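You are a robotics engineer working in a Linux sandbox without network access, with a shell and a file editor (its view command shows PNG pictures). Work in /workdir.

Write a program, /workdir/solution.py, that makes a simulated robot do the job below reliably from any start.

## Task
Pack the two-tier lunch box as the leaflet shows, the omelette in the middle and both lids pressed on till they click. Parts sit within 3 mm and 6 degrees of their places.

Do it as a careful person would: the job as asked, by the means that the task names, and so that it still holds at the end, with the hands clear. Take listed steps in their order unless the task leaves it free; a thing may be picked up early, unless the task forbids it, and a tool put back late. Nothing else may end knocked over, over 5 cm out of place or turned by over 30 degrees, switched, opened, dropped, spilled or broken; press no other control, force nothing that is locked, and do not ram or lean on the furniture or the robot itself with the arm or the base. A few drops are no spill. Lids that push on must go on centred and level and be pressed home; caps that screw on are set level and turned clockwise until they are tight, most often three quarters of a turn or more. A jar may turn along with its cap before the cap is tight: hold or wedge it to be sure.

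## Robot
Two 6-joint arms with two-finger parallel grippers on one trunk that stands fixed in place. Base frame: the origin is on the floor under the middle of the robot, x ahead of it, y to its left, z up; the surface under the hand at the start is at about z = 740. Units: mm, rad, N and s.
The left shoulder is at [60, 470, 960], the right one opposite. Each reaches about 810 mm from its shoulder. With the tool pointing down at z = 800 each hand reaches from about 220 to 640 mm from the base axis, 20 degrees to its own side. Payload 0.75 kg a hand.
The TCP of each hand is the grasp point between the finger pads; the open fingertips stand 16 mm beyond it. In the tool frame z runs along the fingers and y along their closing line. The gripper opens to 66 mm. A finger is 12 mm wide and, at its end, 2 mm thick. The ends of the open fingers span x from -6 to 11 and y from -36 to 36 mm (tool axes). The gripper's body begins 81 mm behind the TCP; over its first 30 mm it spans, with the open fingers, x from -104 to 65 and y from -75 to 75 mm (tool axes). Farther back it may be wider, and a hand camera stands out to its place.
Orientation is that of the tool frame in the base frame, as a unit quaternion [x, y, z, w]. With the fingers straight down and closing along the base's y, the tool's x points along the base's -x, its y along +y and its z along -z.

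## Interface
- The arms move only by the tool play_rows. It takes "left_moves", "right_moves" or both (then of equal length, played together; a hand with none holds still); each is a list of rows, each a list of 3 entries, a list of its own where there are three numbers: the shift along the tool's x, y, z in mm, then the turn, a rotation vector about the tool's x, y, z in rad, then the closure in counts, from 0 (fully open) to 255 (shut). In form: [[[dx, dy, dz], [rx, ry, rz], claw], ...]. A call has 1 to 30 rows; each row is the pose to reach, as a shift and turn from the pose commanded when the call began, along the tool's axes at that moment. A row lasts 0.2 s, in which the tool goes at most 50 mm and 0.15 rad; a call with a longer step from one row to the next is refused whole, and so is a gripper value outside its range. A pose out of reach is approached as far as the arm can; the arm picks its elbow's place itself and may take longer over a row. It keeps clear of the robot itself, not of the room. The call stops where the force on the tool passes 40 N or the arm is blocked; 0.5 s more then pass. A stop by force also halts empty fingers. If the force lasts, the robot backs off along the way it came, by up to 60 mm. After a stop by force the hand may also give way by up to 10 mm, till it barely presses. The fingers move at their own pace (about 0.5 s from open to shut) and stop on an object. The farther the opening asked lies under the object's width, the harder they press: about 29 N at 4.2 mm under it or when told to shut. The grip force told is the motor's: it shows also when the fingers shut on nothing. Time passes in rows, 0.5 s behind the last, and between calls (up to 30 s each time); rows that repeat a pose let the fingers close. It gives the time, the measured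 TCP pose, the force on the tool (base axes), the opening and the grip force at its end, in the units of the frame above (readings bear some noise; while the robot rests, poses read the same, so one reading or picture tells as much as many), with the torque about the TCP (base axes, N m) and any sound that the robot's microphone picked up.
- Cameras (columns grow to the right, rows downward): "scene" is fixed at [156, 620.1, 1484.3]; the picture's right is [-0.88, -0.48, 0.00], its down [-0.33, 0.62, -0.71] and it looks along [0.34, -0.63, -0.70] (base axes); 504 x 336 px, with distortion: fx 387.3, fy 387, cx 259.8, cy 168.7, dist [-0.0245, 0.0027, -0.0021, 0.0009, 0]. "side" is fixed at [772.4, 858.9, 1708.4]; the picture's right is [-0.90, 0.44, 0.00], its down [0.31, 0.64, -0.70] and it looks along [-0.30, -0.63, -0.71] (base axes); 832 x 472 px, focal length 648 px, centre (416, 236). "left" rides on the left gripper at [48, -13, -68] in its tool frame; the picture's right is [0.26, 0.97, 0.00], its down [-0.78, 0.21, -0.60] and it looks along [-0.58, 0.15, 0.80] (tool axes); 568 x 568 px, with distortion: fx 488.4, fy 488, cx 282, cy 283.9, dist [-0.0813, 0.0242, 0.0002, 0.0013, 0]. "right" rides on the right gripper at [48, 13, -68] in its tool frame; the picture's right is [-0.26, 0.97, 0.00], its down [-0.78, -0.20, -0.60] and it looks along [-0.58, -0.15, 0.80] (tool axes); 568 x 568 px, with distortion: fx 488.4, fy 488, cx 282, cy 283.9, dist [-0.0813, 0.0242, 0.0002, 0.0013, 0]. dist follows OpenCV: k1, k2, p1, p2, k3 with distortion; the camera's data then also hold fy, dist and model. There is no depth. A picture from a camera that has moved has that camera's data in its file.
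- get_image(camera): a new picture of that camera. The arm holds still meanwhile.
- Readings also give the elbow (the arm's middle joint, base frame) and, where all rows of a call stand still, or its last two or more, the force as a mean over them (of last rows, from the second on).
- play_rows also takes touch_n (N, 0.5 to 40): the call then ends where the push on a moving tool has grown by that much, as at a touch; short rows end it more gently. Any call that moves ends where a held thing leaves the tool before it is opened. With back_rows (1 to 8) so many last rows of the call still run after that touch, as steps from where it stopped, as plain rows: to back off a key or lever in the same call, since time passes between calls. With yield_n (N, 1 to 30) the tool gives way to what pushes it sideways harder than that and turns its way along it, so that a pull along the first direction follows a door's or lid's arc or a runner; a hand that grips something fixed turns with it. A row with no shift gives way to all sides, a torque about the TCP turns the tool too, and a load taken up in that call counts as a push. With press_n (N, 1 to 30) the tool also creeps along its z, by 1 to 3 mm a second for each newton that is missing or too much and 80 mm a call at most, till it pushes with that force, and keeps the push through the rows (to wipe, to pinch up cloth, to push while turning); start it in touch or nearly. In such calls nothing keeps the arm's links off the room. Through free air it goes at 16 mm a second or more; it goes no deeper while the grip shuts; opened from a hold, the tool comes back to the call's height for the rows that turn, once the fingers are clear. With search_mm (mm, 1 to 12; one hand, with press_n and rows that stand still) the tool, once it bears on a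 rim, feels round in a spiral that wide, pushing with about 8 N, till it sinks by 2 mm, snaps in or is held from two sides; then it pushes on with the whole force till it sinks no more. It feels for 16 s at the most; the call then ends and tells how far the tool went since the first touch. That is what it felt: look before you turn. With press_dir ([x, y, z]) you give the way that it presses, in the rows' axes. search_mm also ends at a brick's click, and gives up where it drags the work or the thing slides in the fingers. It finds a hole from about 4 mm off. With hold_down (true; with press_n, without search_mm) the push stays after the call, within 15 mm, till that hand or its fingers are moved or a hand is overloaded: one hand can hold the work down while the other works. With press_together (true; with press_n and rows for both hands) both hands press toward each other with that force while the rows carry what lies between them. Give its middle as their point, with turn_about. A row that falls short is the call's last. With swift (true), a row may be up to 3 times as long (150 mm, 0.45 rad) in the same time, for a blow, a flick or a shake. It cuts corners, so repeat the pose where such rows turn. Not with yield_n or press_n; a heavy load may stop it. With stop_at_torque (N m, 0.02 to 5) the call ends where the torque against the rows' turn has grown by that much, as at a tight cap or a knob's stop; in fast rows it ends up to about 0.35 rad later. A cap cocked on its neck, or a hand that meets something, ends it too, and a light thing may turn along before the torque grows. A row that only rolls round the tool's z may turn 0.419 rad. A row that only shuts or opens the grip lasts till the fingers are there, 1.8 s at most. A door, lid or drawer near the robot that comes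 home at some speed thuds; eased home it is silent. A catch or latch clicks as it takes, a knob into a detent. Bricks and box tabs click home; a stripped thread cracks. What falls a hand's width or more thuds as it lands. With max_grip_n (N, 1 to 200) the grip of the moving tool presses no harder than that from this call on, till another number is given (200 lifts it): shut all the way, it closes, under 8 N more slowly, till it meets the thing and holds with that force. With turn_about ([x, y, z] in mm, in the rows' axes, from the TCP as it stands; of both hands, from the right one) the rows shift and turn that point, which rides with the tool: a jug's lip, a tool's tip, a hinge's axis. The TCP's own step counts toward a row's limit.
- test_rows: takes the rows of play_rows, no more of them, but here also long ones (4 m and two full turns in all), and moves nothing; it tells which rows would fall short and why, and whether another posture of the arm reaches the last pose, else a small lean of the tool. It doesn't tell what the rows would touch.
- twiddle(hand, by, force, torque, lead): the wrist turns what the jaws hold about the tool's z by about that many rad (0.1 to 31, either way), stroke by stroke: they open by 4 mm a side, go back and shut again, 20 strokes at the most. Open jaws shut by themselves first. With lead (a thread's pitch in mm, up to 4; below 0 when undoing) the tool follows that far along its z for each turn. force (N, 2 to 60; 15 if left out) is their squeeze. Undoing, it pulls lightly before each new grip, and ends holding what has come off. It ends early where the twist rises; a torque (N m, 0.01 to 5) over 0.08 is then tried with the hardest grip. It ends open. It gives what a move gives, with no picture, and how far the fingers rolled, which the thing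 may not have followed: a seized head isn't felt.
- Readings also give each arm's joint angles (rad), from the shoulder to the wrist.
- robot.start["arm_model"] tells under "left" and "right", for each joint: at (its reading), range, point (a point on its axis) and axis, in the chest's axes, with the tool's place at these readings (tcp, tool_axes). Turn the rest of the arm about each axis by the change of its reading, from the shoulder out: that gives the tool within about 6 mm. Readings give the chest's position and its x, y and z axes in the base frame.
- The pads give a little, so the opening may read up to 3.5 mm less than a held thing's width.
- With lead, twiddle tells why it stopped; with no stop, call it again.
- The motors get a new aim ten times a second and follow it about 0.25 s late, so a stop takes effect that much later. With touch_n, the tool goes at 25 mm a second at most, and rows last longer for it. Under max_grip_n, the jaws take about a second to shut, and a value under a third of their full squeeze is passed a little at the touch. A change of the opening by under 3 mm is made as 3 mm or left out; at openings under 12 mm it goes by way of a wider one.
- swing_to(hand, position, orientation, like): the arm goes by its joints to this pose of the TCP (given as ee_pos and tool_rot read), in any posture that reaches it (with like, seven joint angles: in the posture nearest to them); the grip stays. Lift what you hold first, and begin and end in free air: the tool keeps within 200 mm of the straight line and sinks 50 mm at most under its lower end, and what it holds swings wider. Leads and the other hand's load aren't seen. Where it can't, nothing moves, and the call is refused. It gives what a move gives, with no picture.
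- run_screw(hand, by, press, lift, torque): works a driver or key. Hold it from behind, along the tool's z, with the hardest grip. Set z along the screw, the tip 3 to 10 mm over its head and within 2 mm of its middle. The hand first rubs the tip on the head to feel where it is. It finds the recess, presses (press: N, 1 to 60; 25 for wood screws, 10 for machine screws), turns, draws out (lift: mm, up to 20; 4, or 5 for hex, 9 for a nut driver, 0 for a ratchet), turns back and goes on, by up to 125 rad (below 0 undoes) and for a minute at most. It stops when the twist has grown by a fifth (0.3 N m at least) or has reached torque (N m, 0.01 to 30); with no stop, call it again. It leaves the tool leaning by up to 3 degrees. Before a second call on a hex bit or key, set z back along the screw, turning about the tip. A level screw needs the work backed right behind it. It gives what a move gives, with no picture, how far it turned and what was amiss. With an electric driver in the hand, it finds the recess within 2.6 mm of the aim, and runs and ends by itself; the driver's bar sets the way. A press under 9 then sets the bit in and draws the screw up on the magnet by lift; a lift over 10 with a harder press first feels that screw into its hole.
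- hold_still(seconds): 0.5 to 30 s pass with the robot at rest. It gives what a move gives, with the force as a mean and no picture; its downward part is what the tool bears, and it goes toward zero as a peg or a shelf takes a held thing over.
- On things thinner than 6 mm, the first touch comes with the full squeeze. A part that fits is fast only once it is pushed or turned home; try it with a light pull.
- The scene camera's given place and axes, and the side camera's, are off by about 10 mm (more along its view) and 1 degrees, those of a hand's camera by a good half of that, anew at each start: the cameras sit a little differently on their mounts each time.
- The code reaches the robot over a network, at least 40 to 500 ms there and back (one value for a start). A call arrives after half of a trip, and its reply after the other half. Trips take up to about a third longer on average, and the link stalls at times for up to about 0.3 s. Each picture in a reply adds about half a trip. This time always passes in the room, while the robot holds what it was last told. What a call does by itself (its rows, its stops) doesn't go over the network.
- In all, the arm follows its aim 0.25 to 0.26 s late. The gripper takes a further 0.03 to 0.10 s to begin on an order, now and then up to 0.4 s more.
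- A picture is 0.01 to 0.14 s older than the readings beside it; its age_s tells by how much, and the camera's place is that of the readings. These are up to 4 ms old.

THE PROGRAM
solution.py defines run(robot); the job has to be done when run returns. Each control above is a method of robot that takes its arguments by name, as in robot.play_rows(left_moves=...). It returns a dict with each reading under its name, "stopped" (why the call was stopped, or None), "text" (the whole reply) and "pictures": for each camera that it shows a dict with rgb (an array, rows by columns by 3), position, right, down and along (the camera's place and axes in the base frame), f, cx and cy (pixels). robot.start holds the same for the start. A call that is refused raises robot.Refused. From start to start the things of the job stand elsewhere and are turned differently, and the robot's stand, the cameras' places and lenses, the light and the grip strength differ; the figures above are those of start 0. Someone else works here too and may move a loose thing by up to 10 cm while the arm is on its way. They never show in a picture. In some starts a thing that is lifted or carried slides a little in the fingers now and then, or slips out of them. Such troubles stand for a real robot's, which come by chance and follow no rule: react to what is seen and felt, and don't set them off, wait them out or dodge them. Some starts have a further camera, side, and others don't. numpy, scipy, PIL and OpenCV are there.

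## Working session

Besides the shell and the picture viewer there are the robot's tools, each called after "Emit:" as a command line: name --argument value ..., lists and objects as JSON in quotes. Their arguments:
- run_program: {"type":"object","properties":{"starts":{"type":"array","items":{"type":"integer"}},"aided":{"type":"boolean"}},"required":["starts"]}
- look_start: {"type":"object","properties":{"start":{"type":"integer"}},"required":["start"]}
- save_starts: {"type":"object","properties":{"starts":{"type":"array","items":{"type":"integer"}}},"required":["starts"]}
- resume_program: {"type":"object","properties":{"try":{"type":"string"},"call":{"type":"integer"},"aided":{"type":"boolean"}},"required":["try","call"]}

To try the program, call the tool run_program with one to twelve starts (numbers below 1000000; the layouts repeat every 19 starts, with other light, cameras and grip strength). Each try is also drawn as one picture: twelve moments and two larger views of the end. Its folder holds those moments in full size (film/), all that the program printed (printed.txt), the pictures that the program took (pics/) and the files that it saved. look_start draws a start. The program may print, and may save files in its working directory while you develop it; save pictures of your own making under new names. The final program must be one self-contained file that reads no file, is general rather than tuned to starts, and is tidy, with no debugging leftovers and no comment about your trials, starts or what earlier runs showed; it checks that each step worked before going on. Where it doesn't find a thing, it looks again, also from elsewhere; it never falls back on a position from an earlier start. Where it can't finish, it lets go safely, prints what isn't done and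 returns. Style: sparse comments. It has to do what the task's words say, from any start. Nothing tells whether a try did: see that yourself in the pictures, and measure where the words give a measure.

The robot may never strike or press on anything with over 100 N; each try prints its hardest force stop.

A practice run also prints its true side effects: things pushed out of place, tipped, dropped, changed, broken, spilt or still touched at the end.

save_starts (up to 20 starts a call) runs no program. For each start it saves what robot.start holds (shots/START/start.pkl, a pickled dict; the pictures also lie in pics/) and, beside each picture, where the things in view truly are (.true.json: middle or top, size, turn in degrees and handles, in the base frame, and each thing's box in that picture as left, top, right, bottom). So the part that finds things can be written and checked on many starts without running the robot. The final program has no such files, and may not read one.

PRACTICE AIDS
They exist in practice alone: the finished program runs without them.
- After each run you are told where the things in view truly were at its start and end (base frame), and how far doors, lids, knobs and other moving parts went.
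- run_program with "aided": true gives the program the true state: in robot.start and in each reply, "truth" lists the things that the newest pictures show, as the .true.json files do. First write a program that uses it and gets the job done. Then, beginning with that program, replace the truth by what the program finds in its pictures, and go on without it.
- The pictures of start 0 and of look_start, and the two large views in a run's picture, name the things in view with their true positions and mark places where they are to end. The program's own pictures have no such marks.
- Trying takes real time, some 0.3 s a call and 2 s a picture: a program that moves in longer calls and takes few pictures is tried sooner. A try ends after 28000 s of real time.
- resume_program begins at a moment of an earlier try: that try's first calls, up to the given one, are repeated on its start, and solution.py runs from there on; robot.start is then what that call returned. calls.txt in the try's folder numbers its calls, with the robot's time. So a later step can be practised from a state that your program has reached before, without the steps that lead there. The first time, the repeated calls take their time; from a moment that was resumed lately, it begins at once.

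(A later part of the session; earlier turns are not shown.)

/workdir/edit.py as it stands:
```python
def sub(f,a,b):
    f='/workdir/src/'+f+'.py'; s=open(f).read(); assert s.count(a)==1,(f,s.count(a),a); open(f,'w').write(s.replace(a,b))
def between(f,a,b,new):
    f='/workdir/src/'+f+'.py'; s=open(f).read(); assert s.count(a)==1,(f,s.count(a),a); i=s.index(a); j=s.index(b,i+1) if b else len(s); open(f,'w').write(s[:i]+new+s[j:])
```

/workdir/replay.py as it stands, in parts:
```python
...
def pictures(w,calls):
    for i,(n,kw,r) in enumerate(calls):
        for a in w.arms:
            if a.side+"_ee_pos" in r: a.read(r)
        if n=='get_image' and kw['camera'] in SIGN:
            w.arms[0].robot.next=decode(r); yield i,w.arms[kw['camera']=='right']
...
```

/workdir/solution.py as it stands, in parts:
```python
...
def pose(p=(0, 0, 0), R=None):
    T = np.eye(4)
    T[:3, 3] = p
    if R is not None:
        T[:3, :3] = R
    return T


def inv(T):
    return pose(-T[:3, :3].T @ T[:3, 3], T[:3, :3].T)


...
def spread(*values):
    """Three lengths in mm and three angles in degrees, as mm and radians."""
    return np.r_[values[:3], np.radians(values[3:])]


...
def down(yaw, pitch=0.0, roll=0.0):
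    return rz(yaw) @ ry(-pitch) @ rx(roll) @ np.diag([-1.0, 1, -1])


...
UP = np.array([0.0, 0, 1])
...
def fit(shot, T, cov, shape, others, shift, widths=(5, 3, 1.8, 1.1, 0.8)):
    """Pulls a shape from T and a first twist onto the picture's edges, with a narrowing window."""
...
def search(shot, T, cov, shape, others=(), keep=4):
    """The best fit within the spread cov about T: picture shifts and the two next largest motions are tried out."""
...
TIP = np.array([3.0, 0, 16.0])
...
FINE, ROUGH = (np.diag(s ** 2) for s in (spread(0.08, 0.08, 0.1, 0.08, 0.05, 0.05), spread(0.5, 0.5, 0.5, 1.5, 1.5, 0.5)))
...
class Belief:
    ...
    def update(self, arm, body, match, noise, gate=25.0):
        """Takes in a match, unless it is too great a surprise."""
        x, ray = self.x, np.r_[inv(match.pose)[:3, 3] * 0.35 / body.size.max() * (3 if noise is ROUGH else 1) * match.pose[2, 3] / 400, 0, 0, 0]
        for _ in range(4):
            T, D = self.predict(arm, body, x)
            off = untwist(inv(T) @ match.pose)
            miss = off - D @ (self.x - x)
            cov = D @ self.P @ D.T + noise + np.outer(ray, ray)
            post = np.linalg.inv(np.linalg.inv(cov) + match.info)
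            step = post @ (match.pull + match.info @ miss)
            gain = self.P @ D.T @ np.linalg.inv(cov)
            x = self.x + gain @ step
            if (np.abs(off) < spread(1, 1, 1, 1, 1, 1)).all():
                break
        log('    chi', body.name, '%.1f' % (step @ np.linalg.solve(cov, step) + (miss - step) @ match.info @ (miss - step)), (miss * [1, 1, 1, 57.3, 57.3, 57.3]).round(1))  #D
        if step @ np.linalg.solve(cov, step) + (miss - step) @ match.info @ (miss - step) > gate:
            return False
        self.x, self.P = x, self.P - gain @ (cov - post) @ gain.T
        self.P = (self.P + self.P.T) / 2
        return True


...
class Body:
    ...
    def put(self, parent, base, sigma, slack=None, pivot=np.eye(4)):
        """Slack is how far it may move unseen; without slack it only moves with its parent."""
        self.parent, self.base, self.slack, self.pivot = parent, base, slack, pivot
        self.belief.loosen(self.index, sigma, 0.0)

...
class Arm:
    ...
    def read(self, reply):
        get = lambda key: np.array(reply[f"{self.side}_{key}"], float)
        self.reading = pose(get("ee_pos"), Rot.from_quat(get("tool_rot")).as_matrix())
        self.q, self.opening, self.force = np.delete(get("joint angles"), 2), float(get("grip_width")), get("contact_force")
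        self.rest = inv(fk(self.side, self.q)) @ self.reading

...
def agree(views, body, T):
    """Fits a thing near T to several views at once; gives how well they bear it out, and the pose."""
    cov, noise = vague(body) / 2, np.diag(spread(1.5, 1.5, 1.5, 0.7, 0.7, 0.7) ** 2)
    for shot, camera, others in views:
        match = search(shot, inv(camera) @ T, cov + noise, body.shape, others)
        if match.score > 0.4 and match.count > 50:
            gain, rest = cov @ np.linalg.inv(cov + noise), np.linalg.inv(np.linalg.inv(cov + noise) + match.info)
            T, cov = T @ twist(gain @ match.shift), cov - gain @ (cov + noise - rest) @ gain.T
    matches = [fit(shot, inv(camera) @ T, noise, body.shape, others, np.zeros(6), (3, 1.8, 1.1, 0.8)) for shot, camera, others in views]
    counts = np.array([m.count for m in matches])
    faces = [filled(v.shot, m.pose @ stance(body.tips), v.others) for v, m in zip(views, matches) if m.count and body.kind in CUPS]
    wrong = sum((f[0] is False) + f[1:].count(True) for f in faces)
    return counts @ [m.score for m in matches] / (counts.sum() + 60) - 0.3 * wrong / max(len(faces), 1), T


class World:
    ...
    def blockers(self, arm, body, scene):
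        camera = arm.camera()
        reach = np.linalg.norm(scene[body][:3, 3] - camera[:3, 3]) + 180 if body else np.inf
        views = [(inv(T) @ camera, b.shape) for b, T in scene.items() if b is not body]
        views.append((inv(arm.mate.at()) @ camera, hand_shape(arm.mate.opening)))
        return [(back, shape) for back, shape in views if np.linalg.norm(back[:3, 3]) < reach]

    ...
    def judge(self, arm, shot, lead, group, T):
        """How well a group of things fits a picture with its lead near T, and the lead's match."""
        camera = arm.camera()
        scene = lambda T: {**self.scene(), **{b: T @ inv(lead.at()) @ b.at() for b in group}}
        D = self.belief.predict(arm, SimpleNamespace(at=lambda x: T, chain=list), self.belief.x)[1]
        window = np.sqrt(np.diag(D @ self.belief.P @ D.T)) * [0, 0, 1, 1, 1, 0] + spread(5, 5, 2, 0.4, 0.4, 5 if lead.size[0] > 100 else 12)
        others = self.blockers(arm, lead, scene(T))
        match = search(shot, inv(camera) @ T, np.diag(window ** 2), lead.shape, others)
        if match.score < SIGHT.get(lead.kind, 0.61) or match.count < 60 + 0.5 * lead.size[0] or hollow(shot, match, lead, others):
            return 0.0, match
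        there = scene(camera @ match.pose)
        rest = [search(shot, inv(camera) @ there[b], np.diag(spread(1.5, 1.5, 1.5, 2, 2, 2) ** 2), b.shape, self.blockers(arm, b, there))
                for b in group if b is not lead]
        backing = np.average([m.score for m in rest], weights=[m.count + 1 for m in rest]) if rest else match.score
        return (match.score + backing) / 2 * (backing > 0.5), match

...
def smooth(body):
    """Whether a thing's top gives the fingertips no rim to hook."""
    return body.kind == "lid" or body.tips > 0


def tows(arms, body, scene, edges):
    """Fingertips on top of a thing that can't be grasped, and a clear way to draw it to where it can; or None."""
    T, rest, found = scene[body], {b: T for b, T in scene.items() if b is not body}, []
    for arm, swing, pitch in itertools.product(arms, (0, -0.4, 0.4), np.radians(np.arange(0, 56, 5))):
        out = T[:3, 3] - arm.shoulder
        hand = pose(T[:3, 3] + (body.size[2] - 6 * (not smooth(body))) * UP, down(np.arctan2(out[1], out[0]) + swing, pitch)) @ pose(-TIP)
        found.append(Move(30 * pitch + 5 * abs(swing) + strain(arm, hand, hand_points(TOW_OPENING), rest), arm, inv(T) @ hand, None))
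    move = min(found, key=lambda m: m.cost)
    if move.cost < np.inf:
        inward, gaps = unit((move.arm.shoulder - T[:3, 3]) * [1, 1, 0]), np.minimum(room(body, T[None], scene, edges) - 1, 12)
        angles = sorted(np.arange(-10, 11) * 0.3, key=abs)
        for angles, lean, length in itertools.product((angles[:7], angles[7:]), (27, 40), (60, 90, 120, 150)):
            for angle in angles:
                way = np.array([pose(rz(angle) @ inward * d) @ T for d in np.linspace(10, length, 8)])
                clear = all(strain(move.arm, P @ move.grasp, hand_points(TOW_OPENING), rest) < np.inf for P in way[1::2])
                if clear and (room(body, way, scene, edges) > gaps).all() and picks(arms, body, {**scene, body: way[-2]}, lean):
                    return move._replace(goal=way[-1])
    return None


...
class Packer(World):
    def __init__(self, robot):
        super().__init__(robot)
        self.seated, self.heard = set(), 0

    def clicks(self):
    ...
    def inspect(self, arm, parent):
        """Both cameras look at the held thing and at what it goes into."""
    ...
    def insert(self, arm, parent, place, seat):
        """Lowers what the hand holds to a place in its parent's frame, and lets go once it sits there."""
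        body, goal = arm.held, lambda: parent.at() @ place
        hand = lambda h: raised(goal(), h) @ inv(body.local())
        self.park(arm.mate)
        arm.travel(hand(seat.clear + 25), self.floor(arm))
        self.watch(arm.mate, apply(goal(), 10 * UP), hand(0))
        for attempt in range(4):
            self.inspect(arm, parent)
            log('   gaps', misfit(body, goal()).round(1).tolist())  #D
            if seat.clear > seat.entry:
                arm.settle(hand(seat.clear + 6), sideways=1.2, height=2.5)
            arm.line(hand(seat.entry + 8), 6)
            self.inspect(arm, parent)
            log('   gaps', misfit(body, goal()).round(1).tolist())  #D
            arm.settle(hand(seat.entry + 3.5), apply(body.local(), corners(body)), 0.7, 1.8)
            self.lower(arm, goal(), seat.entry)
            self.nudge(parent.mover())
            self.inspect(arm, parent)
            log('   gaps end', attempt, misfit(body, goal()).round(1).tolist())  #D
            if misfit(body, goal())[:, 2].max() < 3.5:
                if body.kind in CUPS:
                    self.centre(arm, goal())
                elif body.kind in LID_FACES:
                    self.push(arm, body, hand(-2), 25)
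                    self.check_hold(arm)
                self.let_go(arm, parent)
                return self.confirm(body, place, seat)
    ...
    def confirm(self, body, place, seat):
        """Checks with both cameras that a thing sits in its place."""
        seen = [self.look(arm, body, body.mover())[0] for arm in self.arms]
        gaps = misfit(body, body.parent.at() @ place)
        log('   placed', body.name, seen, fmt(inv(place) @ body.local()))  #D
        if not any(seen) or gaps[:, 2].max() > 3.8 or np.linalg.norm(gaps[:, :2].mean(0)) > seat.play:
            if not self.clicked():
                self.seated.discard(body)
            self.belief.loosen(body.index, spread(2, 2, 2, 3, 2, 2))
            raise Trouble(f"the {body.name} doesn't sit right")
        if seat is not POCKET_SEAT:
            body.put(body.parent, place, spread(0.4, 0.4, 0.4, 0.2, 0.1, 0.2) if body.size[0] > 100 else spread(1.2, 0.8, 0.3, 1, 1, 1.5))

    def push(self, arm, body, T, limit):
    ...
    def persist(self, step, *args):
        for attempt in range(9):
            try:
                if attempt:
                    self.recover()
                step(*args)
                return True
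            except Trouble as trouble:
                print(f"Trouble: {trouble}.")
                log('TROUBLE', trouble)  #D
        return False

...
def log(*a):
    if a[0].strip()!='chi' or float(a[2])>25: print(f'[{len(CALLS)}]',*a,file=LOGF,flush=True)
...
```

View /workdir/v/rev.png

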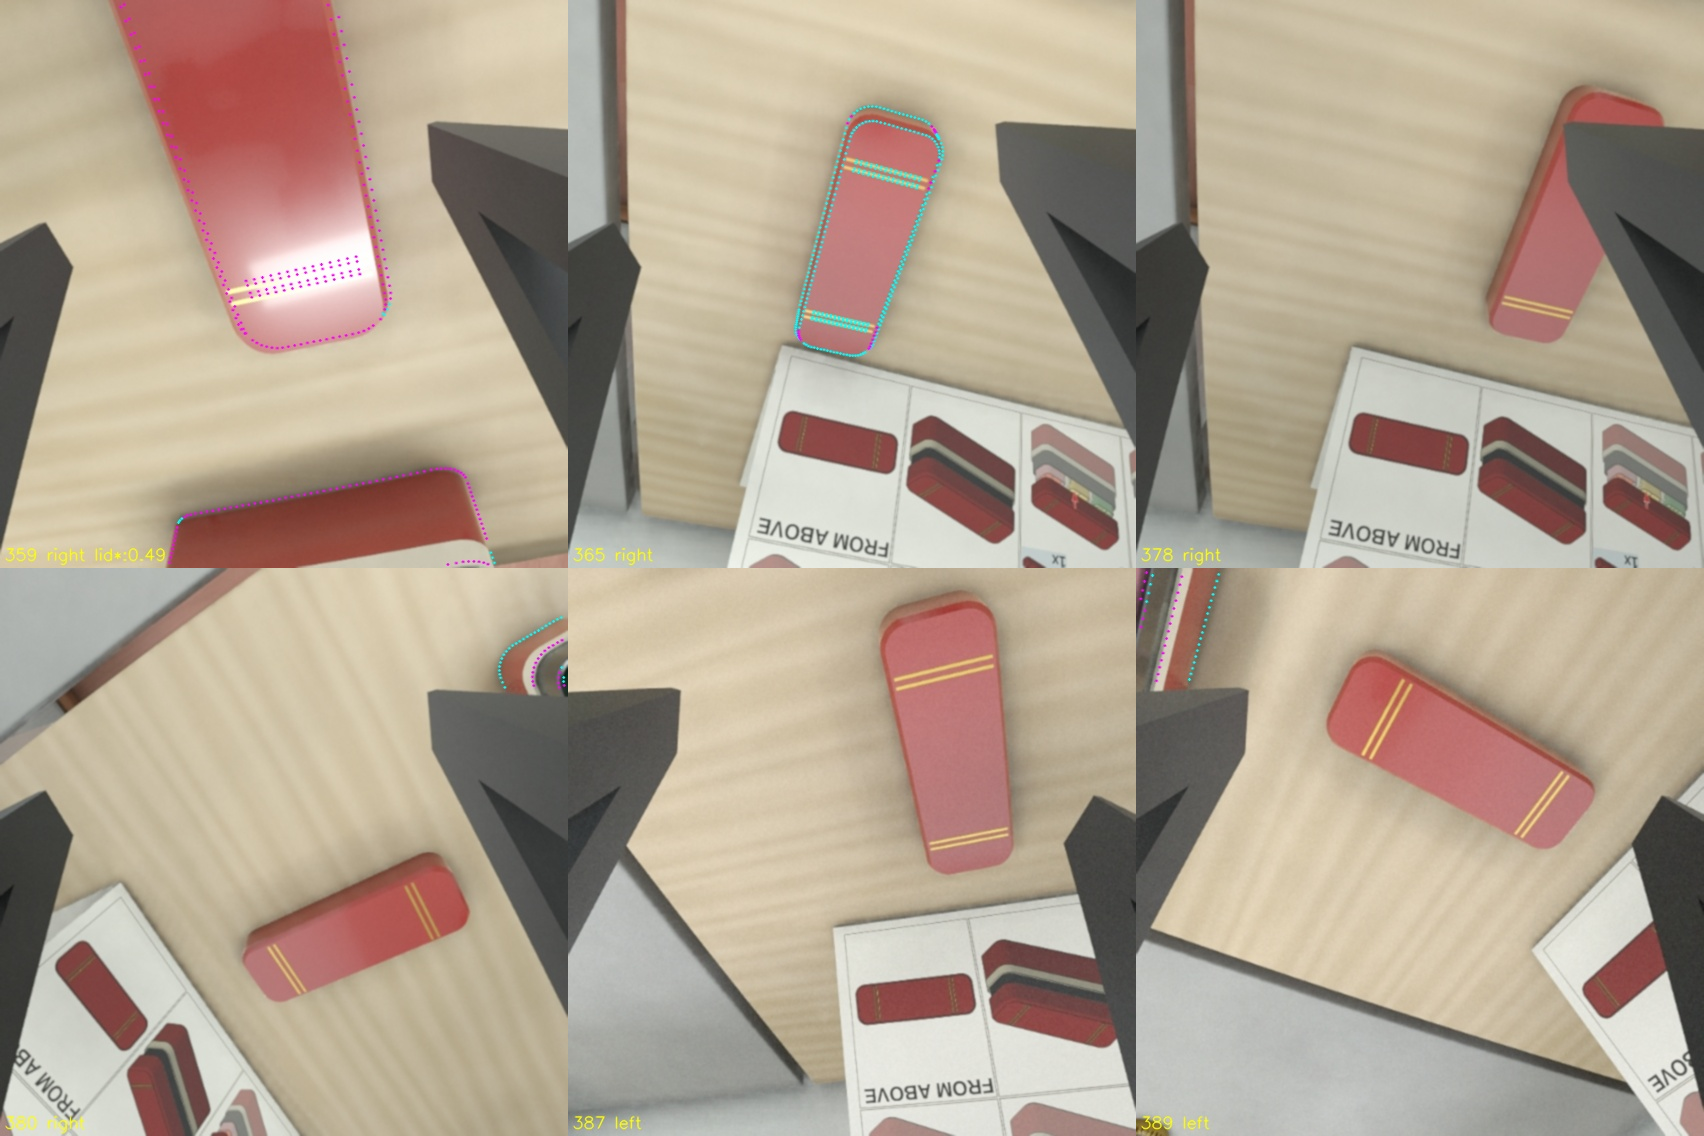

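```bash
cd /workdir && python - <<'E'
from edit import *
sub('job','''        self.seated, self.heard = set(), 0
''','''        self.seated, self.heard, self.troubles = set(), 0, (Trouble, robot.Refused, np.linalg.LinAlgError)
''')
sub('job','except Trouble as trouble:','except self.troubles as trouble:')
sub('job','''        for attempt in range(4):
            self.inspect(arm, parent)''','''        for _ in range(4):
            self.inspect(arm, parent)''')
sub('job',"log('   gaps end', attempt, ","log('   gaps end', ")
E
cat > final.py <<'E'
import re
HEAD='''"""Packs a two-tier lunch box with two soft arms, steering by edge models fitted to the hand cameras' pictures."""
'''
TITLES={'kin':None,'vis':'Edge models and their fit to a picture','parts':'The parts and the hand','spot':'Finding things by colour',
        'belief':'Where the arms and the things are believed to be','arm':'Moving an arm','world':'Looking for things',
        'plan':'Choosing grasps and free spots','job':'The job'}
out=HEAD
for f,t in TITLES.items():
    s=''.join(l for l in open(f'src/{f}.py') if not l.rstrip().endswith('#D')).strip('\n')
    out+=(f'\n\n# {t}\n\n' if t else '')+s+'\n'
open('solution.py','w').write(out)
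E
python final.py; python -m py_compile solution.py; wc solution.py; python -m pyflakes solution.py 2>&1 | head; grep -nE "\b(log|state|debug_look|fmt|open)\(|#D|truth" solution.py; awk 'length>135{print FNR": "length}' solution.py | tr '\n' ' '; python - <<'E'
import ast,collections
src=open('solution.py').read(); t=ast.parse(src)
use=collections.Counter()
for n in ast.walk(t):
    if isinstance(n,ast.Name) and isinstance(n.ctx,ast.Load): use[n.id]+=1
    if isinstance(n,ast.Attribute) and isinstance(n.ctx,ast.Load): use[n.attr]+=1
print()
for n in ast.walk(t):
    if isinstance(n,(ast.FunctionDef,ast.ClassDef)) and not use[n.name] and not n.name.startswith('__'): print('unused def',n.name)
    if isinstance(n,ast.Attribute) and isinstance(n.ctx,ast.Store) and not use[n.attr]: print('unused attr',n.attr)
for n in t.body:
    if isinstance(n,ast.Assign):
        for m in ast.walk(n):
            if isinstance(m,ast.Name) and isinstance(m.ctx,ast.Store) and not use[m.id]: print('unused global',m.id)
for f in ast.walk(t):
    if isinstance(f,ast.FunctionDef):
        ld={n.id for n in ast.walk(f) if isinstance(n,ast.Name) and isinstance(n.ctx,ast.Load)}
        st={n.id for n in ast.walk(f) if isinstance(n,ast.Name) and isinstance(n.ctx,ast.Store)}|{a.arg for a in f.args.args}
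        if st-ld-{'_','self'}: print(f.name,st-ld-{'_','self'})
E
grep -n "#" solution.py
```

```text
 1709 11113 83191 solution.py
python3.13: No module named pyflakes
276:    level = (np.log(rgb + 10) * colour[:, None]).sum(2)
315:        level = cv2.GaussianBlur(np.log(shot.rgb + 10), (0, 0), 2.0)
501:    seen, level = shot.sees(uv) & (X[..., 2] > 20), np.log(lookup(shot.rgb, uv) + 10)
570:            level = np.log(lookup(shot.rgb, uv[clear]) + 10).mean(1)
616: 144 946: 136 1006: 140 1012: 137 1228: 138 1510: 138 
unused def run
106:# Edge models and their fit to a picture
282:    # The step is placed on plain pixel values, where blur doesn't pull it to the dark side.
354:    # A rim's two edges are easily mixed up, so neighbouring fits get their chance.
363:# The parts and the hand
477:# Finding things by colour
576:# Where the arms and the things are believed to be
696:# Moving an arm
911:# Looking for things
1081:# Choosing grasps and free spots
1243:# The job
```

```bash
cd /workdir && python - <<'E'
from edit import *
sub('belief','''        x, ray = self.x, np.r_[inv(match.pose)[:3, 3] * 0.35 / body.size.max() * (3 if noise is ROUGH else 1) * match.pose[2, 3] / 400, 0, 0, 0]
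''','''        blur = 0.35 / body.size.max() * (3 if noise is ROUGH else 1) * match.pose[2, 3] / 400
        x, ray = self.x, np.r_[inv(match.pose)[:3, 3] * blur, 0, 0, 0]
''')
sub('world','''    matches = [fit(shot, inv(camera) @ T, noise, body.shape, others, np.zeros(6), (3, 1.8, 1.1, 0.8)) for shot, camera, others in views]
''','''    matches = [fit(v.shot, inv(v.camera) @ T, noise, body.shape, v.others, np.zeros(6), (3, 1.8, 1.1, 0.8)) for v in views]
''')
sub('world','''        window = np.sqrt(np.diag(D @ self.belief.P @ D.T)) * [0, 0, 1, 1, 1, 0] + spread(5, 5, 2, 0.4, 0.4, 5 if lead.size[0] > 100 else 12)
''','''        window = np.sqrt(np.diag(D @ self.belief.P @ D.T)) * [0, 0, 1, 1, 1, 0]
        window += spread(5, 5, 2, 0.4, 0.4, 5 if lead.size[0] > 100 else 12)
''')
sub('world','''        rest = [search(shot, inv(camera) @ there[b], np.diag(spread(1.5, 1.5, 1.5, 2, 2, 2) ** 2), b.shape, self.blockers(arm, b, there))
                for b in group if b is not lead]
''','''        cov = np.diag(spread(1.5, 1.5, 1.5, 2, 2, 2) ** 2)
        rest = [search(shot, inv(camera) @ there[b], cov, b.shape, self.blockers(arm, b, there)) for b in group if b is not lead]
''')
sub('plan','''        hand = pose(T[:3, 3] + (body.size[2] - 6 * (not smooth(body))) * UP, down(np.arctan2(out[1], out[0]) + swing, pitch)) @ pose(-TIP)
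''','''        top = T[:3, 3] + (body.size[2] - 6 * (not smooth(body))) * UP
        hand = pose(top, down(np.arctan2(out[1], out[0]) + swing, pitch)) @ pose(-TIP)
''')
sub('job','''            body.put(body.parent, place, spread(0.4, 0.4, 0.4, 0.2, 0.1, 0.2) if body.size[0] > 100 else spread(1.2, 0.8, 0.3, 1, 1, 1.5))
''','''            snug = body.size[0] > 100
            body.put(body.parent, place, spread(0.4, 0.4, 0.4, 0.2, 0.1, 0.2) if snug else spread(1.2, 0.8, 0.3, 1, 1, 1.5))
''')
E
python final.py; python -m py_compile solution.py; awk 'length>135' solution.py | wc -l; md5sum solution.py; cp solution.py old/final_a.py
```

```text
0
4ab1bddb31ce097fe0ce163f93e01f92  solution.py
```

Emit:
run_program --starts '[91,92,93,94,95,96,97,98,99,100]'

```text
start 91: the program ran to its end; ended at 815 s after 450 calls; force stops 0; side effects: none; picture: runs/024_start91/film.png
truly, at the start (base frame, mm): rice tier middle [463.0, 95.0, 761.0], turned -3.0 degrees; upper tier middle [598.0, 308.0, 756.0], turned 175.0 degrees; divider middle [455.0, 269.0, 770.0], turned 155.0 degrees; divider middle [437.0, 231.0, 770.0], turned 155.0 degrees; bean cup middle [366.0, -118.0, 761.0], turned -115.0 degrees; omelette cup middle [507.0, -118.0, 761.0], turned 109.0 degrees; tomato cup middle [515.0, -238.0, 761.0], turned -43.0 degrees; inner lid middle [640.0, 92.0, 749.0], turned -98.0 degrees; lunch box lid middle [624.0, -113.0, 754.0], turned -89.0 degrees; divider rack middle [446.0, 250.0, 751.0], turned -115.0 degrees; filter spout middle [425.0, 428.0, 811.0], turned -90.0 degrees; spout stand middle [425.0, 475.0, 753.0], turned -90.0 degrees; cartridge stopper middle [425.0, 515.0, 771.0], turned 90.0 degrees
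truly, at the end (base frame, mm): rice tier middle [356.0, 27.0, 761.0], turned -90.0 degrees; upper tier middle [356.0, 27.0, 802.0], turned 90.0 degrees; divider middle [357.0, -1.0, 811.0], turned 180.0 degrees; divider middle [357.0, 54.0, 811.0], turned 180.0 degrees; bean cup middle [357.0, -26.0, 811.0], turned -90.0 degrees; omelette cup middle [356.0, 25.0, 811.0], turned 180.0 degrees; tomato cup middle [357.0, 81.0, 811.0], turned 90.0 degrees; inner lid middle [356.0, 27.0, 785.0], turned 90.0 degrees; lunch box lid middle [356.0, 27.0, 825.0], turned -91.0 degrees; filter spout middle [425.0, 428.0, 811.0], turned -90.0 degrees; divider rack middle [445.0, 250.0, 751.0], turned -114.0 degrees; spout stand middle [425.0, 475.0, 753.0], turned -90.0 degrees; cartridge stopper middle [425.0, 515.0, 771.0], turned 90.0 degrees; filter housing middle [600.0, 475.0, 805.0], turned 90.0 degrees; brass flame ring middle [465.0, -630.0, 747.0], turned 90.0 degrees
The lunch box is packed.

start 92: the program ran to its end; ended at 746 s after 373 calls; force stops 0; side effects: none; picture: runs/024_start92/film.png
truly, at the start (base frame, mm): rice tier middle [525.0, 30.0, 761.0], turned 27.0 degrees; upper tier middle [539.0, 287.0, 756.0], turned 31.0 degrees; divider middle [328.0, 237.0, 770.0], turned 176.0 degrees; divider middle [325.0, 195.0, 770.0], turned 176.0 degrees; bean cup middle [302.0, -66.0, 761.0], turned -79.0 degrees; omelette cup middle [369.0, -68.0, 761.0], turned -169.0 degrees; tomato cup middle [427.0, -155.0, 761.0], turned 148.0 degrees; inner lid middle [502.0, 147.0, 749.0], turned -175.0 degrees; lunch box lid middle [526.0, -199.0, 754.0], turned -104.0 degrees; divider rack middle [327.0, 216.0, 751.0], turned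 -94.0 degrees; filter spout middle [375.0, 428.0, 811.0], turned -90.0 degrees
truly, at the end (base frame, mm): rice tier middle [364.0, 39.0, 761.0], turned 0.0 degrees; upper tier middle [364.0, 39.0, 802.0], turned 0.0 degrees; divider middle [337.0, 39.0, 811.0], turned 90.0 degrees; divider middle [391.0, 39.0, 811.0], turned 90.0 degrees; bean cup middle [418.0, 39.0, 811.0], turned -90.0 degrees; omelette cup middle [364.0, 39.0, 811.0], turned -180.0 degrees; tomato cup middle [310.0, 39.0, 811.0], turned 90.0 degrees; inner lid middle [364.0, 39.0, 785.0], turned -180.0 degrees; lunch box lid middle [364.0, 39.0, 825.0], turned -180.0 degrees; filter spout middle [375.0, 428.0, 811.0], turned -90.0 degrees; divider rack middle [326.0, 218.0, 751.0], turned -94.0 degrees; spout stand middle [375.0, 475.0, 753.0], turned -90.0 degrees; cartridge stopper middle [375.0, 515.0, 771.0], turned 90.0 degrees; filter housing middle [550.0, 475.0, 805.0], turned 90.0 degrees; brass flame ring middle [415.0, -630.0, 747.0], turned 90.0 degrees
The lunch box is packed.

start 93: the program ran to its end; ended at 652 s after 380 calls; force stops 0; side effects: none; picture: runs/024_start93/film.png
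truly, at the start (base frame, mm): rice tier middle [526.0, 18.0, 761.0], turned -12.0 degrees; upper tier middle [608.0, 324.0, 756.0], turned -117.0 degrees; divider middle [324.0, 202.0, 770.0], turned -147.0 degrees; divider middle [347.0, 167.0, 770.0], turned -147.0 degrees; bean cup middle [303.0, -39.0, 761.0], turned 149.0 degrees; omelette cup middle [362.0, -270.0, 761.0], turned -4.0 degrees; tomato cup middle [290.0, -225.0, 761.0], turned 109.0 degrees; inner lid middle [510.0, 121.0, 749.0], turned 174.0 degrees; lunch box lid middle [435.0, -134.0, 754.0], turned -121.0 degrees; divider rack middle [335.0, 185.0, 751.0], turned -57.0 degrees; filter spout middle [375.0, 428.0, 811.0], turned -90.0 degrees; spout stand middle [375.0, 475.0, 753.0], turned -90.0 degrees
truly, at the end (base frame, mm): rice tier middle [316.0, -3.0, 761.0], turned -90.0 degrees; upper tier middle [316.0, -3.0, 802.0], turned -90.0 degrees; divider middle [316.0, 24.0, 811.0], turned 180.0 degrees; divider middle [316.0, -30.0, 811.0], turned 180.0 degrees; bean cup middle [316.0, 50.0, 811.0], turned 180.0 degrees; omelette cup middle [316.0, -2.0, 811.0], turned 0.0 degrees; tomato cup middle [316.0, -57.0, 811.0], turned 180.0 degrees; inner lid middle [316.0, -3.0, 785.0], turned 90.0 degrees; lunch box lid middle [316.0, -3.0, 825.0], turned -90.0 degrees; filter spout middle [375.0, 428.0, 811.0], turned -90.0 degrees; spout stand middle [375.0, 475.0, 753.0], turned -90.0 degrees; divider rack middle [336.0, 184.0, 751.0], turned -57.0 degrees; cartridge stopper middle [375.0, 515.0, 771.0], turned 90.0 degrees; filter housing middle [550.0, 475.0, 805.0], turned 90.0 degrees; brass flame ring middle [415.0, -630.0, 747.0], turned 90.0 degrees; water filter base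 middle [504.0, 660.0, 769.0], turned -90.0 degrees
Trouble: the right arm: stopped in row 5 (right hand): the held thing left the tool; the commanded pose is now the measured one.
The lunch box is packed.

start 94: the program ran to its end; ended at 986 s after 502 calls; force stops 0; side effects: none; picture: runs/024_start94/film.png
truly, at the start (base frame, mm): rice tier middle [499.0, -49.0, 761.0], turned 86.0 degrees; upper tier middle [520.0, 316.0, 756.0], turned -120.0 degrees; divider middle [337.0, 162.0, 770.0], turned 163.0 degrees; divider middle [325.0, 121.0, 770.0], turned 163.0 degrees; bean cup middle [420.0, -15.0, 761.0], turned -19.0 degrees; omelette cup middle [315.0, -107.0, 761.0], turned 177.0 degrees; tomato cup middle [315.0, -14.0, 761.0], turned 133.0 degrees; inner lid middle [523.0, 132.0, 749.0], turned 19.0 degrees; lunch box lid middle [367.0, -212.0, 754.0], turned 6.0 degrees; divider rack middle [331.0, 141.0, 751.0], turned -107.0 degrees; filter spout middle [375.0, 428.0, 811.0], turned -90.0 degrees
truly, at the end (base frame, mm): rice tier middle [305.0, -31.0, 761.0], turned 89.0 degrees; upper tier middle [304.0, -31.0, 802.0], turned -91.0 degrees; divider middle [304.0, -59.0, 811.0], turned 179.0 degrees; divider middle [304.0, -5.0, 811.0], turned 179.0 degrees; bean cup middle [306.0, 22.0, 811.0], turned -1.0 degrees; omelette cup middle [305.0, -32.0, 811.0], turned 179.0 degrees; tomato cup middle [304.0, -85.0, 811.0], turned 179.0 degrees; inner lid middle [305.0, -31.0, 785.0], turned -91.0 degrees; lunch box lid middle [304.0, -31.0, 825.0], turned 89.0 degrees; filter spout middle [375.0, 428.0, 811.0], turned -90.0 degrees; spout stand middle [375.0, 475.0, 753.0], turned -90.0 degrees; cartridge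 stopper middle [375.0, 515.0, 771.0], turned 90.0 degrees; divider rack middle [334.0, 140.0, 751.0], turned -108.0 degrees; filter housing middle [550.0, 475.0, 805.0], turned 90.0 degrees; brass flame ring middle [415.0, -630.0, 747.0], turned 90.0 degrees
Trouble: the left arm: stopped in row 4 (left hand): the held thing left the tool; the commanded pose is now the measured one.
Trouble: the right arm: stopped in row 5 (right hand): the held thing left the tool; the commanded pose is now the measured one.
The lunch box is packed.

start 95: the program ran to its end; ended at 672 s after 387 calls; force stops 0; side effects: none; picture: runs/024_start95/film.png
truly, at the start (base frame, mm): rice tier middle [552.0, -45.0, 761.0], turned -129.0 degrees; upper tier middle [523.0, 299.0, 756.0], turned 74.0 degrees; divider middle [377.0, 281.0, 770.0], turned 177.0 degrees; divider middle [375.0, 239.0, 770.0], turned 177.0 degrees; bean cup middle [400.0, -12.0, 761.0], turned -163.0 degrees; omelette cup middle [365.0, -127.0, 761.0], turned 177.0 degrees; tomato cup middle [568.0, -193.0, 761.0], turned -32.0 degrees; inner lid middle [495.0, 104.0, 749.0], turned 176.0 degrees; lunch box lid middle [434.0, -307.0, 754.0], turned 134.0 degrees; divider rack middle [376.0, 260.0, 751.0], turned -93.0 degrees; filter spout middle [375.0, 428.0, 811.0], turned -90.0 degrees; spout stand middle [375.0, 475.0, 753.0], turned -90.0 degrees
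truly, at the end (base frame, mm): rice tier middle [307.0, 16.0, 761.0], turned -90.0 degrees; upper tier middle [308.0, 16.0, 802.0], turned 90.0 degrees; divider middle [308.0, 43.0, 811.0], turned 180.0 degrees; divider middle [308.0, -11.0, 811.0], turned 180.0 degrees; bean cup middle [308.0, 70.0, 811.0], turned 90.0 degrees; omelette cup middle [308.0, 17.0, 811.0], turned 180.0 degrees; tomato cup middle [307.0, -37.0, 811.0], turned 0.0 degrees; inner lid middle [307.0, 16.0, 785.0], turned 90.0 degrees; lunch box lid middle [308.0, 16.0, 825.0], turned 90.0 degrees; filter spout middle [375.0, 428.0, 811.0], turned -90.0 degrees; divider rack middle [377.0, 258.0, 751.0], turned -92.0 degrees; filter housing middle [550.0, 475.0, 805.0], turned 90.0 degrees; brass flame ring middle [415.0, -630.0, 747.0], turned 90.0 degrees; water filter base middle [504.0, 660.0, 769.0], turned -90.0 degrees
Trouble: the rice isn't where it was.
The lunch box is packed.

start 96: the program ran to its end; ended at 1036 s after 548 calls; force stops 0; side effects: none; picture: runs/024_start96/film.png
truly, at the start (base frame, mm): rice tier middle [517.0, -118.0, 761.0], turned 83.0 degrees; upper tier middle [434.0, 225.0, 756.0], turned -165.0 degrees; divider middle [307.0, 33.0, 770.0], turned 173.0 degrees; divider middle [302.0, -8.0, 770.0], turned 173.0 degrees; bean cup middle [395.0, -164.0, 761.0], turned 64.0 degrees; omelette cup middle [239.0, -274.0, 761.0], turned 48.0 degrees; tomato cup middle [409.0, -35.0, 761.0], turned -139.0 degrees; inner lid middle [440.0, 107.0, 749.0], turned -174.0 degrees; lunch box lid middle [384.0, -318.0, 754.0], turned -136.0 degrees; divider rack middle [305.0, 12.0, 751.0], turned -97.0 degrees; filter spout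 middle [325.0, 328.0, 811.0], turned -90.0 degrees; filter housing middle [500.0, 375.0, 805.0], turned 90.0 degrees; leaflet middle [716.0, -138.0, 873.0], turned -95.0 degrees; spout stand middle [325.0, 375.0, 753.0], turned -90.0 degrees
truly, at the end (base frame, mm): rice tier middle [399.0, 8.0, 761.0], turned 75.0 degrees; upper tier middle [399.0, 7.0, 802.0], turned 76.0 degrees; divider middle [392.0, -18.0, 811.0], turned 166.0 degrees; divider middle [405.0, 34.0, 811.0], turned 166.0 degrees; bean cup middle [386.0, -44.0, 811.0], turned 76.0 degrees; omelette cup middle [398.0, 6.0, 811.0], turned -14.0 degrees; tomato cup middle [412.0, 59.0, 811.0], turned 167.0 degrees; inner lid middle [399.0, 8.0, 785.0], turned 76.0 degrees; lunch box lid middle [399.0, 7.0, 825.0], turned -104.0 degrees; filter spout middle [325.0, 328.0, 811.0], turned -90.0 degrees; cartridge stopper middle [325.0, 415.0, 771.0], turned 90.0 degrees; spout stand middle [325.0, 375.0, 753.0], turned -90.0 degrees; filter housing middle [500.0, 375.0, 805.0], turned 90.0 degrees; water filter base middle [454.0, 560.0, 769.0], turned -90.0 degrees; divider rack middle [304.0, 11.0, 751.0], turned -97.0 degrees
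Trouble: the right arm: stopped in row 12 (right hand): the held thing left the tool; the commanded pose is now the measured one.
Trouble: the right arm: a pose is out of reach.
The lunch box is packed.

start 97: the program ran to its end; ended at 781 s after 419 calls; force stops 0; side effects: none; picture: runs/024_start97/film.png
truly, at the start (base frame, mm): rice tier middle [552.0, -133.0, 761.0], turned -48.0 degrees; upper tier middle [562.0, 240.0, 756.0], turned 101.0 degrees; divider middle [410.0, 165.0, 770.0], turned -151.0 degrees; divider middle [430.0, 128.0, 770.0], turned -151.0 degrees; bean cup middle [689.0, -284.0, 761.0], turned 158.0 degrees; omelette cup middle [526.0, 19.0, 761.0], turned -8.0 degrees; tomato cup middle [403.0, -109.0, 761.0], turned 24.0 degrees; inner lid middle [621.0, 100.0, 749.0], turned 178.0 degrees; lunch box lid middle [471.0, -272.0, 754.0], turned 3.0 degrees; divider rack middle [420.0, 147.0, 751.0], turned -61.0 degrees
truly, at the end (base frame, mm): rice tier middle [380.0, -5.0, 761.0], turned 89.0 degrees; upper tier middle [380.0, -5.0, 802.0], turned 89.0 degrees; divider middle [381.0, 22.0, 811.0], turned 179.0 degrees; divider middle [380.0, -32.0, 811.0], turned 179.0 degrees; bean cup middle [379.0, -59.0, 811.0], turned -91.0 degrees; omelette cup middle [381.0, -5.0, 811.0], turned -91.0 degrees; tomato cup middle [382.0, 49.0, 811.0], turned 89.0 degrees; inner lid middle [380.0, -5.0, 785.0], turned 89.0 degrees; lunch box lid middle [380.0, -5.0, 825.0], turned 89.0 degrees; filter spout middle [475.0, 378.0, 811.0], turned -90.0 degrees; spout stand middle [475.0, 425.0, 753.0], turned -90.0 degrees; divider rack middle [421.0, 147.0, 751.0], turned -62.0 degrees; filter housing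 middle [650.0, 425.0, 805.0], turned 90.0 degrees
The lunch box is packed.

start 98: the program ran to its end; ended at 842 s after 404 calls; force stops 0; side effects: none; picture: runs/024_start98/film.png
truly, at the start (base frame, mm): rice tier middle [519.0, -28.0, 761.0], turned -16.0 degrees; upper tier middle [601.0, 251.0, 756.0], turned 112.0 degrees; divider middle [438.0, 216.0, 770.0], turned -173.0 degrees; divider middle [443.0, 175.0, 770.0], turned -173.0 degrees; bean cup middle [465.0, -288.0, 761.0], turned -50.0 degrees; omelette cup middle [362.0, 19.0, 761.0], turned 135.0 degrees; tomato cup middle [381.0, -109.0, 761.0], turned 158.0 degrees; inner lid middle [531.0, 103.0, 749.0], turned 179.0 degrees; lunch box lid middle [606.0, -249.0, 754.0], turned -64.0 degrees; divider rack middle [441.0, 196.0, 751.0], turned -83.0 degrees; filter spout middle [425.0, 378.0, 811.0], turned -90.0 degrees
truly, at the end (base frame, mm): rice tier middle [352.0, 35.0, 761.0], turned 90.0 degrees; upper tier middle [352.0, 35.0, 802.0], turned 90.0 degrees; divider middle [353.0, 8.0, 811.0], turned -180.0 degrees; divider middle [352.0, 62.0, 811.0], turned -180.0 degrees; bean cup middle [353.0, -19.0, 811.0], turned 0.0 degrees; omelette cup middle [353.0, 35.0, 811.0], turned 180.0 degrees; tomato cup middle [353.0, 88.0, 811.0], turned 180.0 degrees; inner lid middle [352.0, 35.0, 785.0], turned 90.0 degrees; lunch box lid middle [352.0, 35.0, 825.0], turned -90.0 degrees; filter spout middle [425.0, 378.0, 811.0], turned -90.0 degrees; spout stand middle [425.0, 425.0, 753.0], turned -90.0 degrees; divider rack middle [441.0, 197.0, 751.0], turned -82.0 degrees; filter housing middle [600.0, 425.0, 805.0], turned 90.0 degrees; water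 filter base middle [554.0, 610.0, 769.0], turned -90.0 degrees
Trouble: the lid isn't where it was.
The lunch box is packed.

start 99: the program ran to its end; ended at 832 s after 415 calls; force stops 0; side effects: none; picture: runs/024_start99/film.png
truly, at the start (base frame, mm): rice tier middle [513.0, -52.0, 761.0], turned 79.0 degrees; upper tier middle [625.0, 291.0, 756.0], turned -2.0 degrees; divider middle [436.0, 205.0, 770.0], turned 157.0 degrees; divider middle [419.0, 167.0, 770.0], turned 157.0 degrees; bean cup middle [361.0, 76.0, 761.0], turned 138.0 degrees; omelette cup middle [386.0, -174.0, 761.0], turned 155.0 degrees; tomato cup middle [346.0, -277.0, 761.0], turned -78.0 degrees; inner lid middle [606.0, 142.0, 749.0], turned 171.0 degrees; lunch box lid middle [637.0, -101.0, 754.0], turned -86.0 degrees; divider rack middle [428.0, 186.0, 751.0], turned -113.0 degrees; filter spout middle [425.0, 378.0, 811.0], turned -90.0 degrees; spout stand middle [425.0, 425.0, 753.0], turned -90.0 degrees; cartridge stopper middle [425.0, 465.0, 771.0], turned 90.0 degrees
truly, at the end (base frame, mm): rice tier middle [355.0, 2.0, 761.0], turned 90.0 degrees; upper tier middle [355.0, 2.0, 802.0], turned -90.0 degrees; divider middle [355.0, -25.0, 811.0], turned -180.0 degrees; divider middle [354.0, 29.0, 811.0], turned -180.0 degrees; bean cup middle [356.0, -52.0, 811.0], turned -180.0 degrees; omelette cup middle [355.0, 1.0, 811.0], turned -179.0 degrees; tomato cup middle [354.0, 55.0, 811.0], turned 0.0 degrees; inner lid middle [355.0, 2.0, 785.0], turned 90.0 degrees; lunch box lid middle [355.0, 2.0, 825.0], turned -90.0 degrees; filter spout middle [425.0, 378.0, 811.0], turned -90.0 degrees; cartridge stopper middle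 [425.0, 465.0, 771.0], turned 90.0 degrees; spout stand middle [425.0, 425.0, 753.0], turned -90.0 degrees; divider rack middle [428.0, 186.0, 751.0], turned -114.0 degrees; filter housing middle [600.0, 425.0, 805.0], turned 90.0 degrees; water filter base middle [554.0, 610.0, 769.0], turned -90.0 degrees
The lunch box is packed.

start 100: the program ran to its end; ended at 914 s after 489 calls; force stops 0; side effects: none; picture: runs/024_start100/film.png
truly, at the start (base frame, mm): rice tier middle [504.0, 16.0, 761.0], turned 93.0 degrees; upper tier middle [600.0, 375.0, 756.0], turned -97.0 degrees; divider middle [508.0, 261.0, 770.0], turned 151.0 degrees; divider middle [487.0, 225.0, 770.0], turned 151.0 degrees; bean cup middle [415.0, 27.0, 761.0], turned 171.0 degrees; omelette cup middle [381.0, 110.0, 761.0], turned 35.0 degrees; tomato cup middle [333.0, -27.0, 761.0], turned -3.0 degrees; inner lid middle [613.0, 175.0, 749.0], turned 96.0 degrees; lunch box lid middle [632.0, -100.0, 754.0], turned -72.0 degrees; divider rack middle [497.0, 243.0, 751.0], turned -119.0 degrees; filter spout middle [425.0, 528.0, 811.0], turned -90.0 degrees
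truly, at the end (base frame, mm): rice tier middle [402.0, 5.0, 761.0], turned 47.0 degrees; upper tier middle [402.0, 6.0, 802.0], turned -133.0 degrees; divider middle [384.0, -14.0, 811.0], turned 137.0 degrees; divider middle [420.0, 26.0, 811.0], turned 137.0 degrees; bean cup middle [438.0, 44.0, 811.0], turned 47.0 degrees; omelette cup middle [401.0, 6.0, 811.0], turned -43.0 degrees; tomato cup middle [365.0, -32.0, 811.0], turned -43.0 degrees; inner lid middle [402.0, 5.0, 785.0], turned 47.0 degrees; lunch box lid middle [402.0, 6.0, 825.0], turned -133.0 degrees; filter spout middle [425.0, 528.0, 811.0], turned -90.0 degrees; divider rack middle [498.0, 242.0, 751.0], turned -120.0 degrees; brass flame ring middle [465.0, -530.0, 747.0], turned 90.0 degrees; spout stand middle [425.0, 575.0, 753.0], turned -90.0 degrees; cartridge stopper middle [425.0, 615.0, 771.0], turned 90.0 degrees; burner head middle [465.0, -625.0, 755.0], turned 90.0 degrees; filter housing middle [600.0, 575.0, 805.0], turned 90.0 degrees
The lunch box is packed.
```

```bash
cd /workdir; ls runs/024_start96; cat > t_end.py <<'E'
import numpy as np
# rice, upper, div, div, bean, omelette, tomato, inner, lid : x y z yaw
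D={91:"356 27 761 -90;356 27 802 90;357 -1 811 180;357 54 811 180;357 -26 811 -90;356 25 811 180;357 81 811 90;356 27 785 90;356 27 825 -91",
92:"364 39 761 0;364 39 802 0;337 39 811 90;391 39 811 90;418 39 811 -90;364 39 811 -180;310 39 811 90;364 39 785 -180;364 39 825 -180",
93:"316 -3 761 -90;316 -3 802 -90;316 24 811 180;316 -30 811 180;316 50 811 180;316 -2 811 0;316 -57 811 180;316 -3 785 90;316 -3 825 -90",
94:"305 -31 761 89;304 -31 802 -91;304 -59 811 179;304 -5 811 179;306 22 811 -1;305 -32 811 179;304 -85 811 179;305 -31 785 -91;304 -31 825 89",
95:"307 16 761 -90;308 16 802 90;308 43 811 180;308 -11 811 180;308 70 811 90;308 17 811 180;307 -37 811 0;307 16 785 90;308 16 825 90",
96:"399 8 761 75;399 7 802 76;392 -18 811 166;405 34 811 166;386 -44 811 76;398 6 811 -14;412 59 811 167;399 8 785 76;399 7 825 -104",
97:"380 -5 761 89;380 -5 802 89;381 22 811 179;380 -32 811 179;379 -59 811 -91;381 -5 811 -91;382 49 811 89;380 -5 785 89;380 -5 825 89",
98:"352 35 761 90;352 35 802 90;353 8 811 -180;352 62 811 -180;353 -19 811 0;353 35 811 180;353 88 811 180;352 35 785 90;352 35 825 -90",
99:"355 2 761 90;355 2 802 -90;355 -25 811 -180;354 29 811 -180;356 -52 811 -180;355 1 811 -179;354 55 811 0;355 2 785 90;355 2 825 -90",
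100:"402 5 761 47;402 6 802 -133;384 -14 811 137;420 26 811 137;438 44 811 47;401 6 811 -43;365 -32 811 -43;402 5 785 47;402 6 825 -133"}
for k,s in D.items():
    A=np.array([r.split() for r in s.split(';')],float); a=np.radians(A[1,3]); R=np.array([[np.cos(a),np.sin(a)],[-np.sin(a),np.cos(a)]])
    v=(A[:,:2]-A[1,:2])@R.T; v[:,0]=np.abs(v[:,0])-[0,0,26.85,26.85,53.7,0,53.7,0,0]
    print(k,'worst offset %.1f mm'%np.linalg.norm(v,axis=1).max(),'worst turn %.0f deg'%np.abs((A[:,3]-A[1,3]+45)%90-45).max(),'heights ok',(A[:,2]==[761,802,811,811,811,811,811,785,825]).all())
E
python t_end.py; for s in 91 92 93 94 95 96 97 98 99 100; do echo -n "$s: "; grep -ciE "click|snap" runs/024_start$s/calls.txt; done; head -3 runs/024_start96/calls.txt
```

```text
calls.txt
film
film.png
pics
printed.txt
solution.py
91 worst offset 2.0 mm worst turn 1 deg heights ok True
92 worst offset 0.3 mm worst turn 0 deg heights ok True
93 worst offset 1.0 mm worst turn 0 deg heights ok True
94 worst offset 1.4 mm worst turn 0 deg heights ok True
95 worst offset 1.2 mm worst turn 0 deg heights ok True
96 worst offset 1.4 mm worst turn 1 deg heights ok True
97 worst offset 1.1 mm worst turn 0 deg heights ok True
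98 worst offset 1.2 mm worst turn 0 deg heights ok True
99 worst offset 1.2 mm worst turn 1 deg heights ok True
100 worst offset 1.4 mm worst turn 0 deg heights ok True
91: 0
92: 0
93: 0
94: 0
95: 0
96: 0
97: 0
98: 0
99: 0
100: 0
1 3.5 s swing_to
2 6.9 s play_rows
3 7.2 s get_image
```

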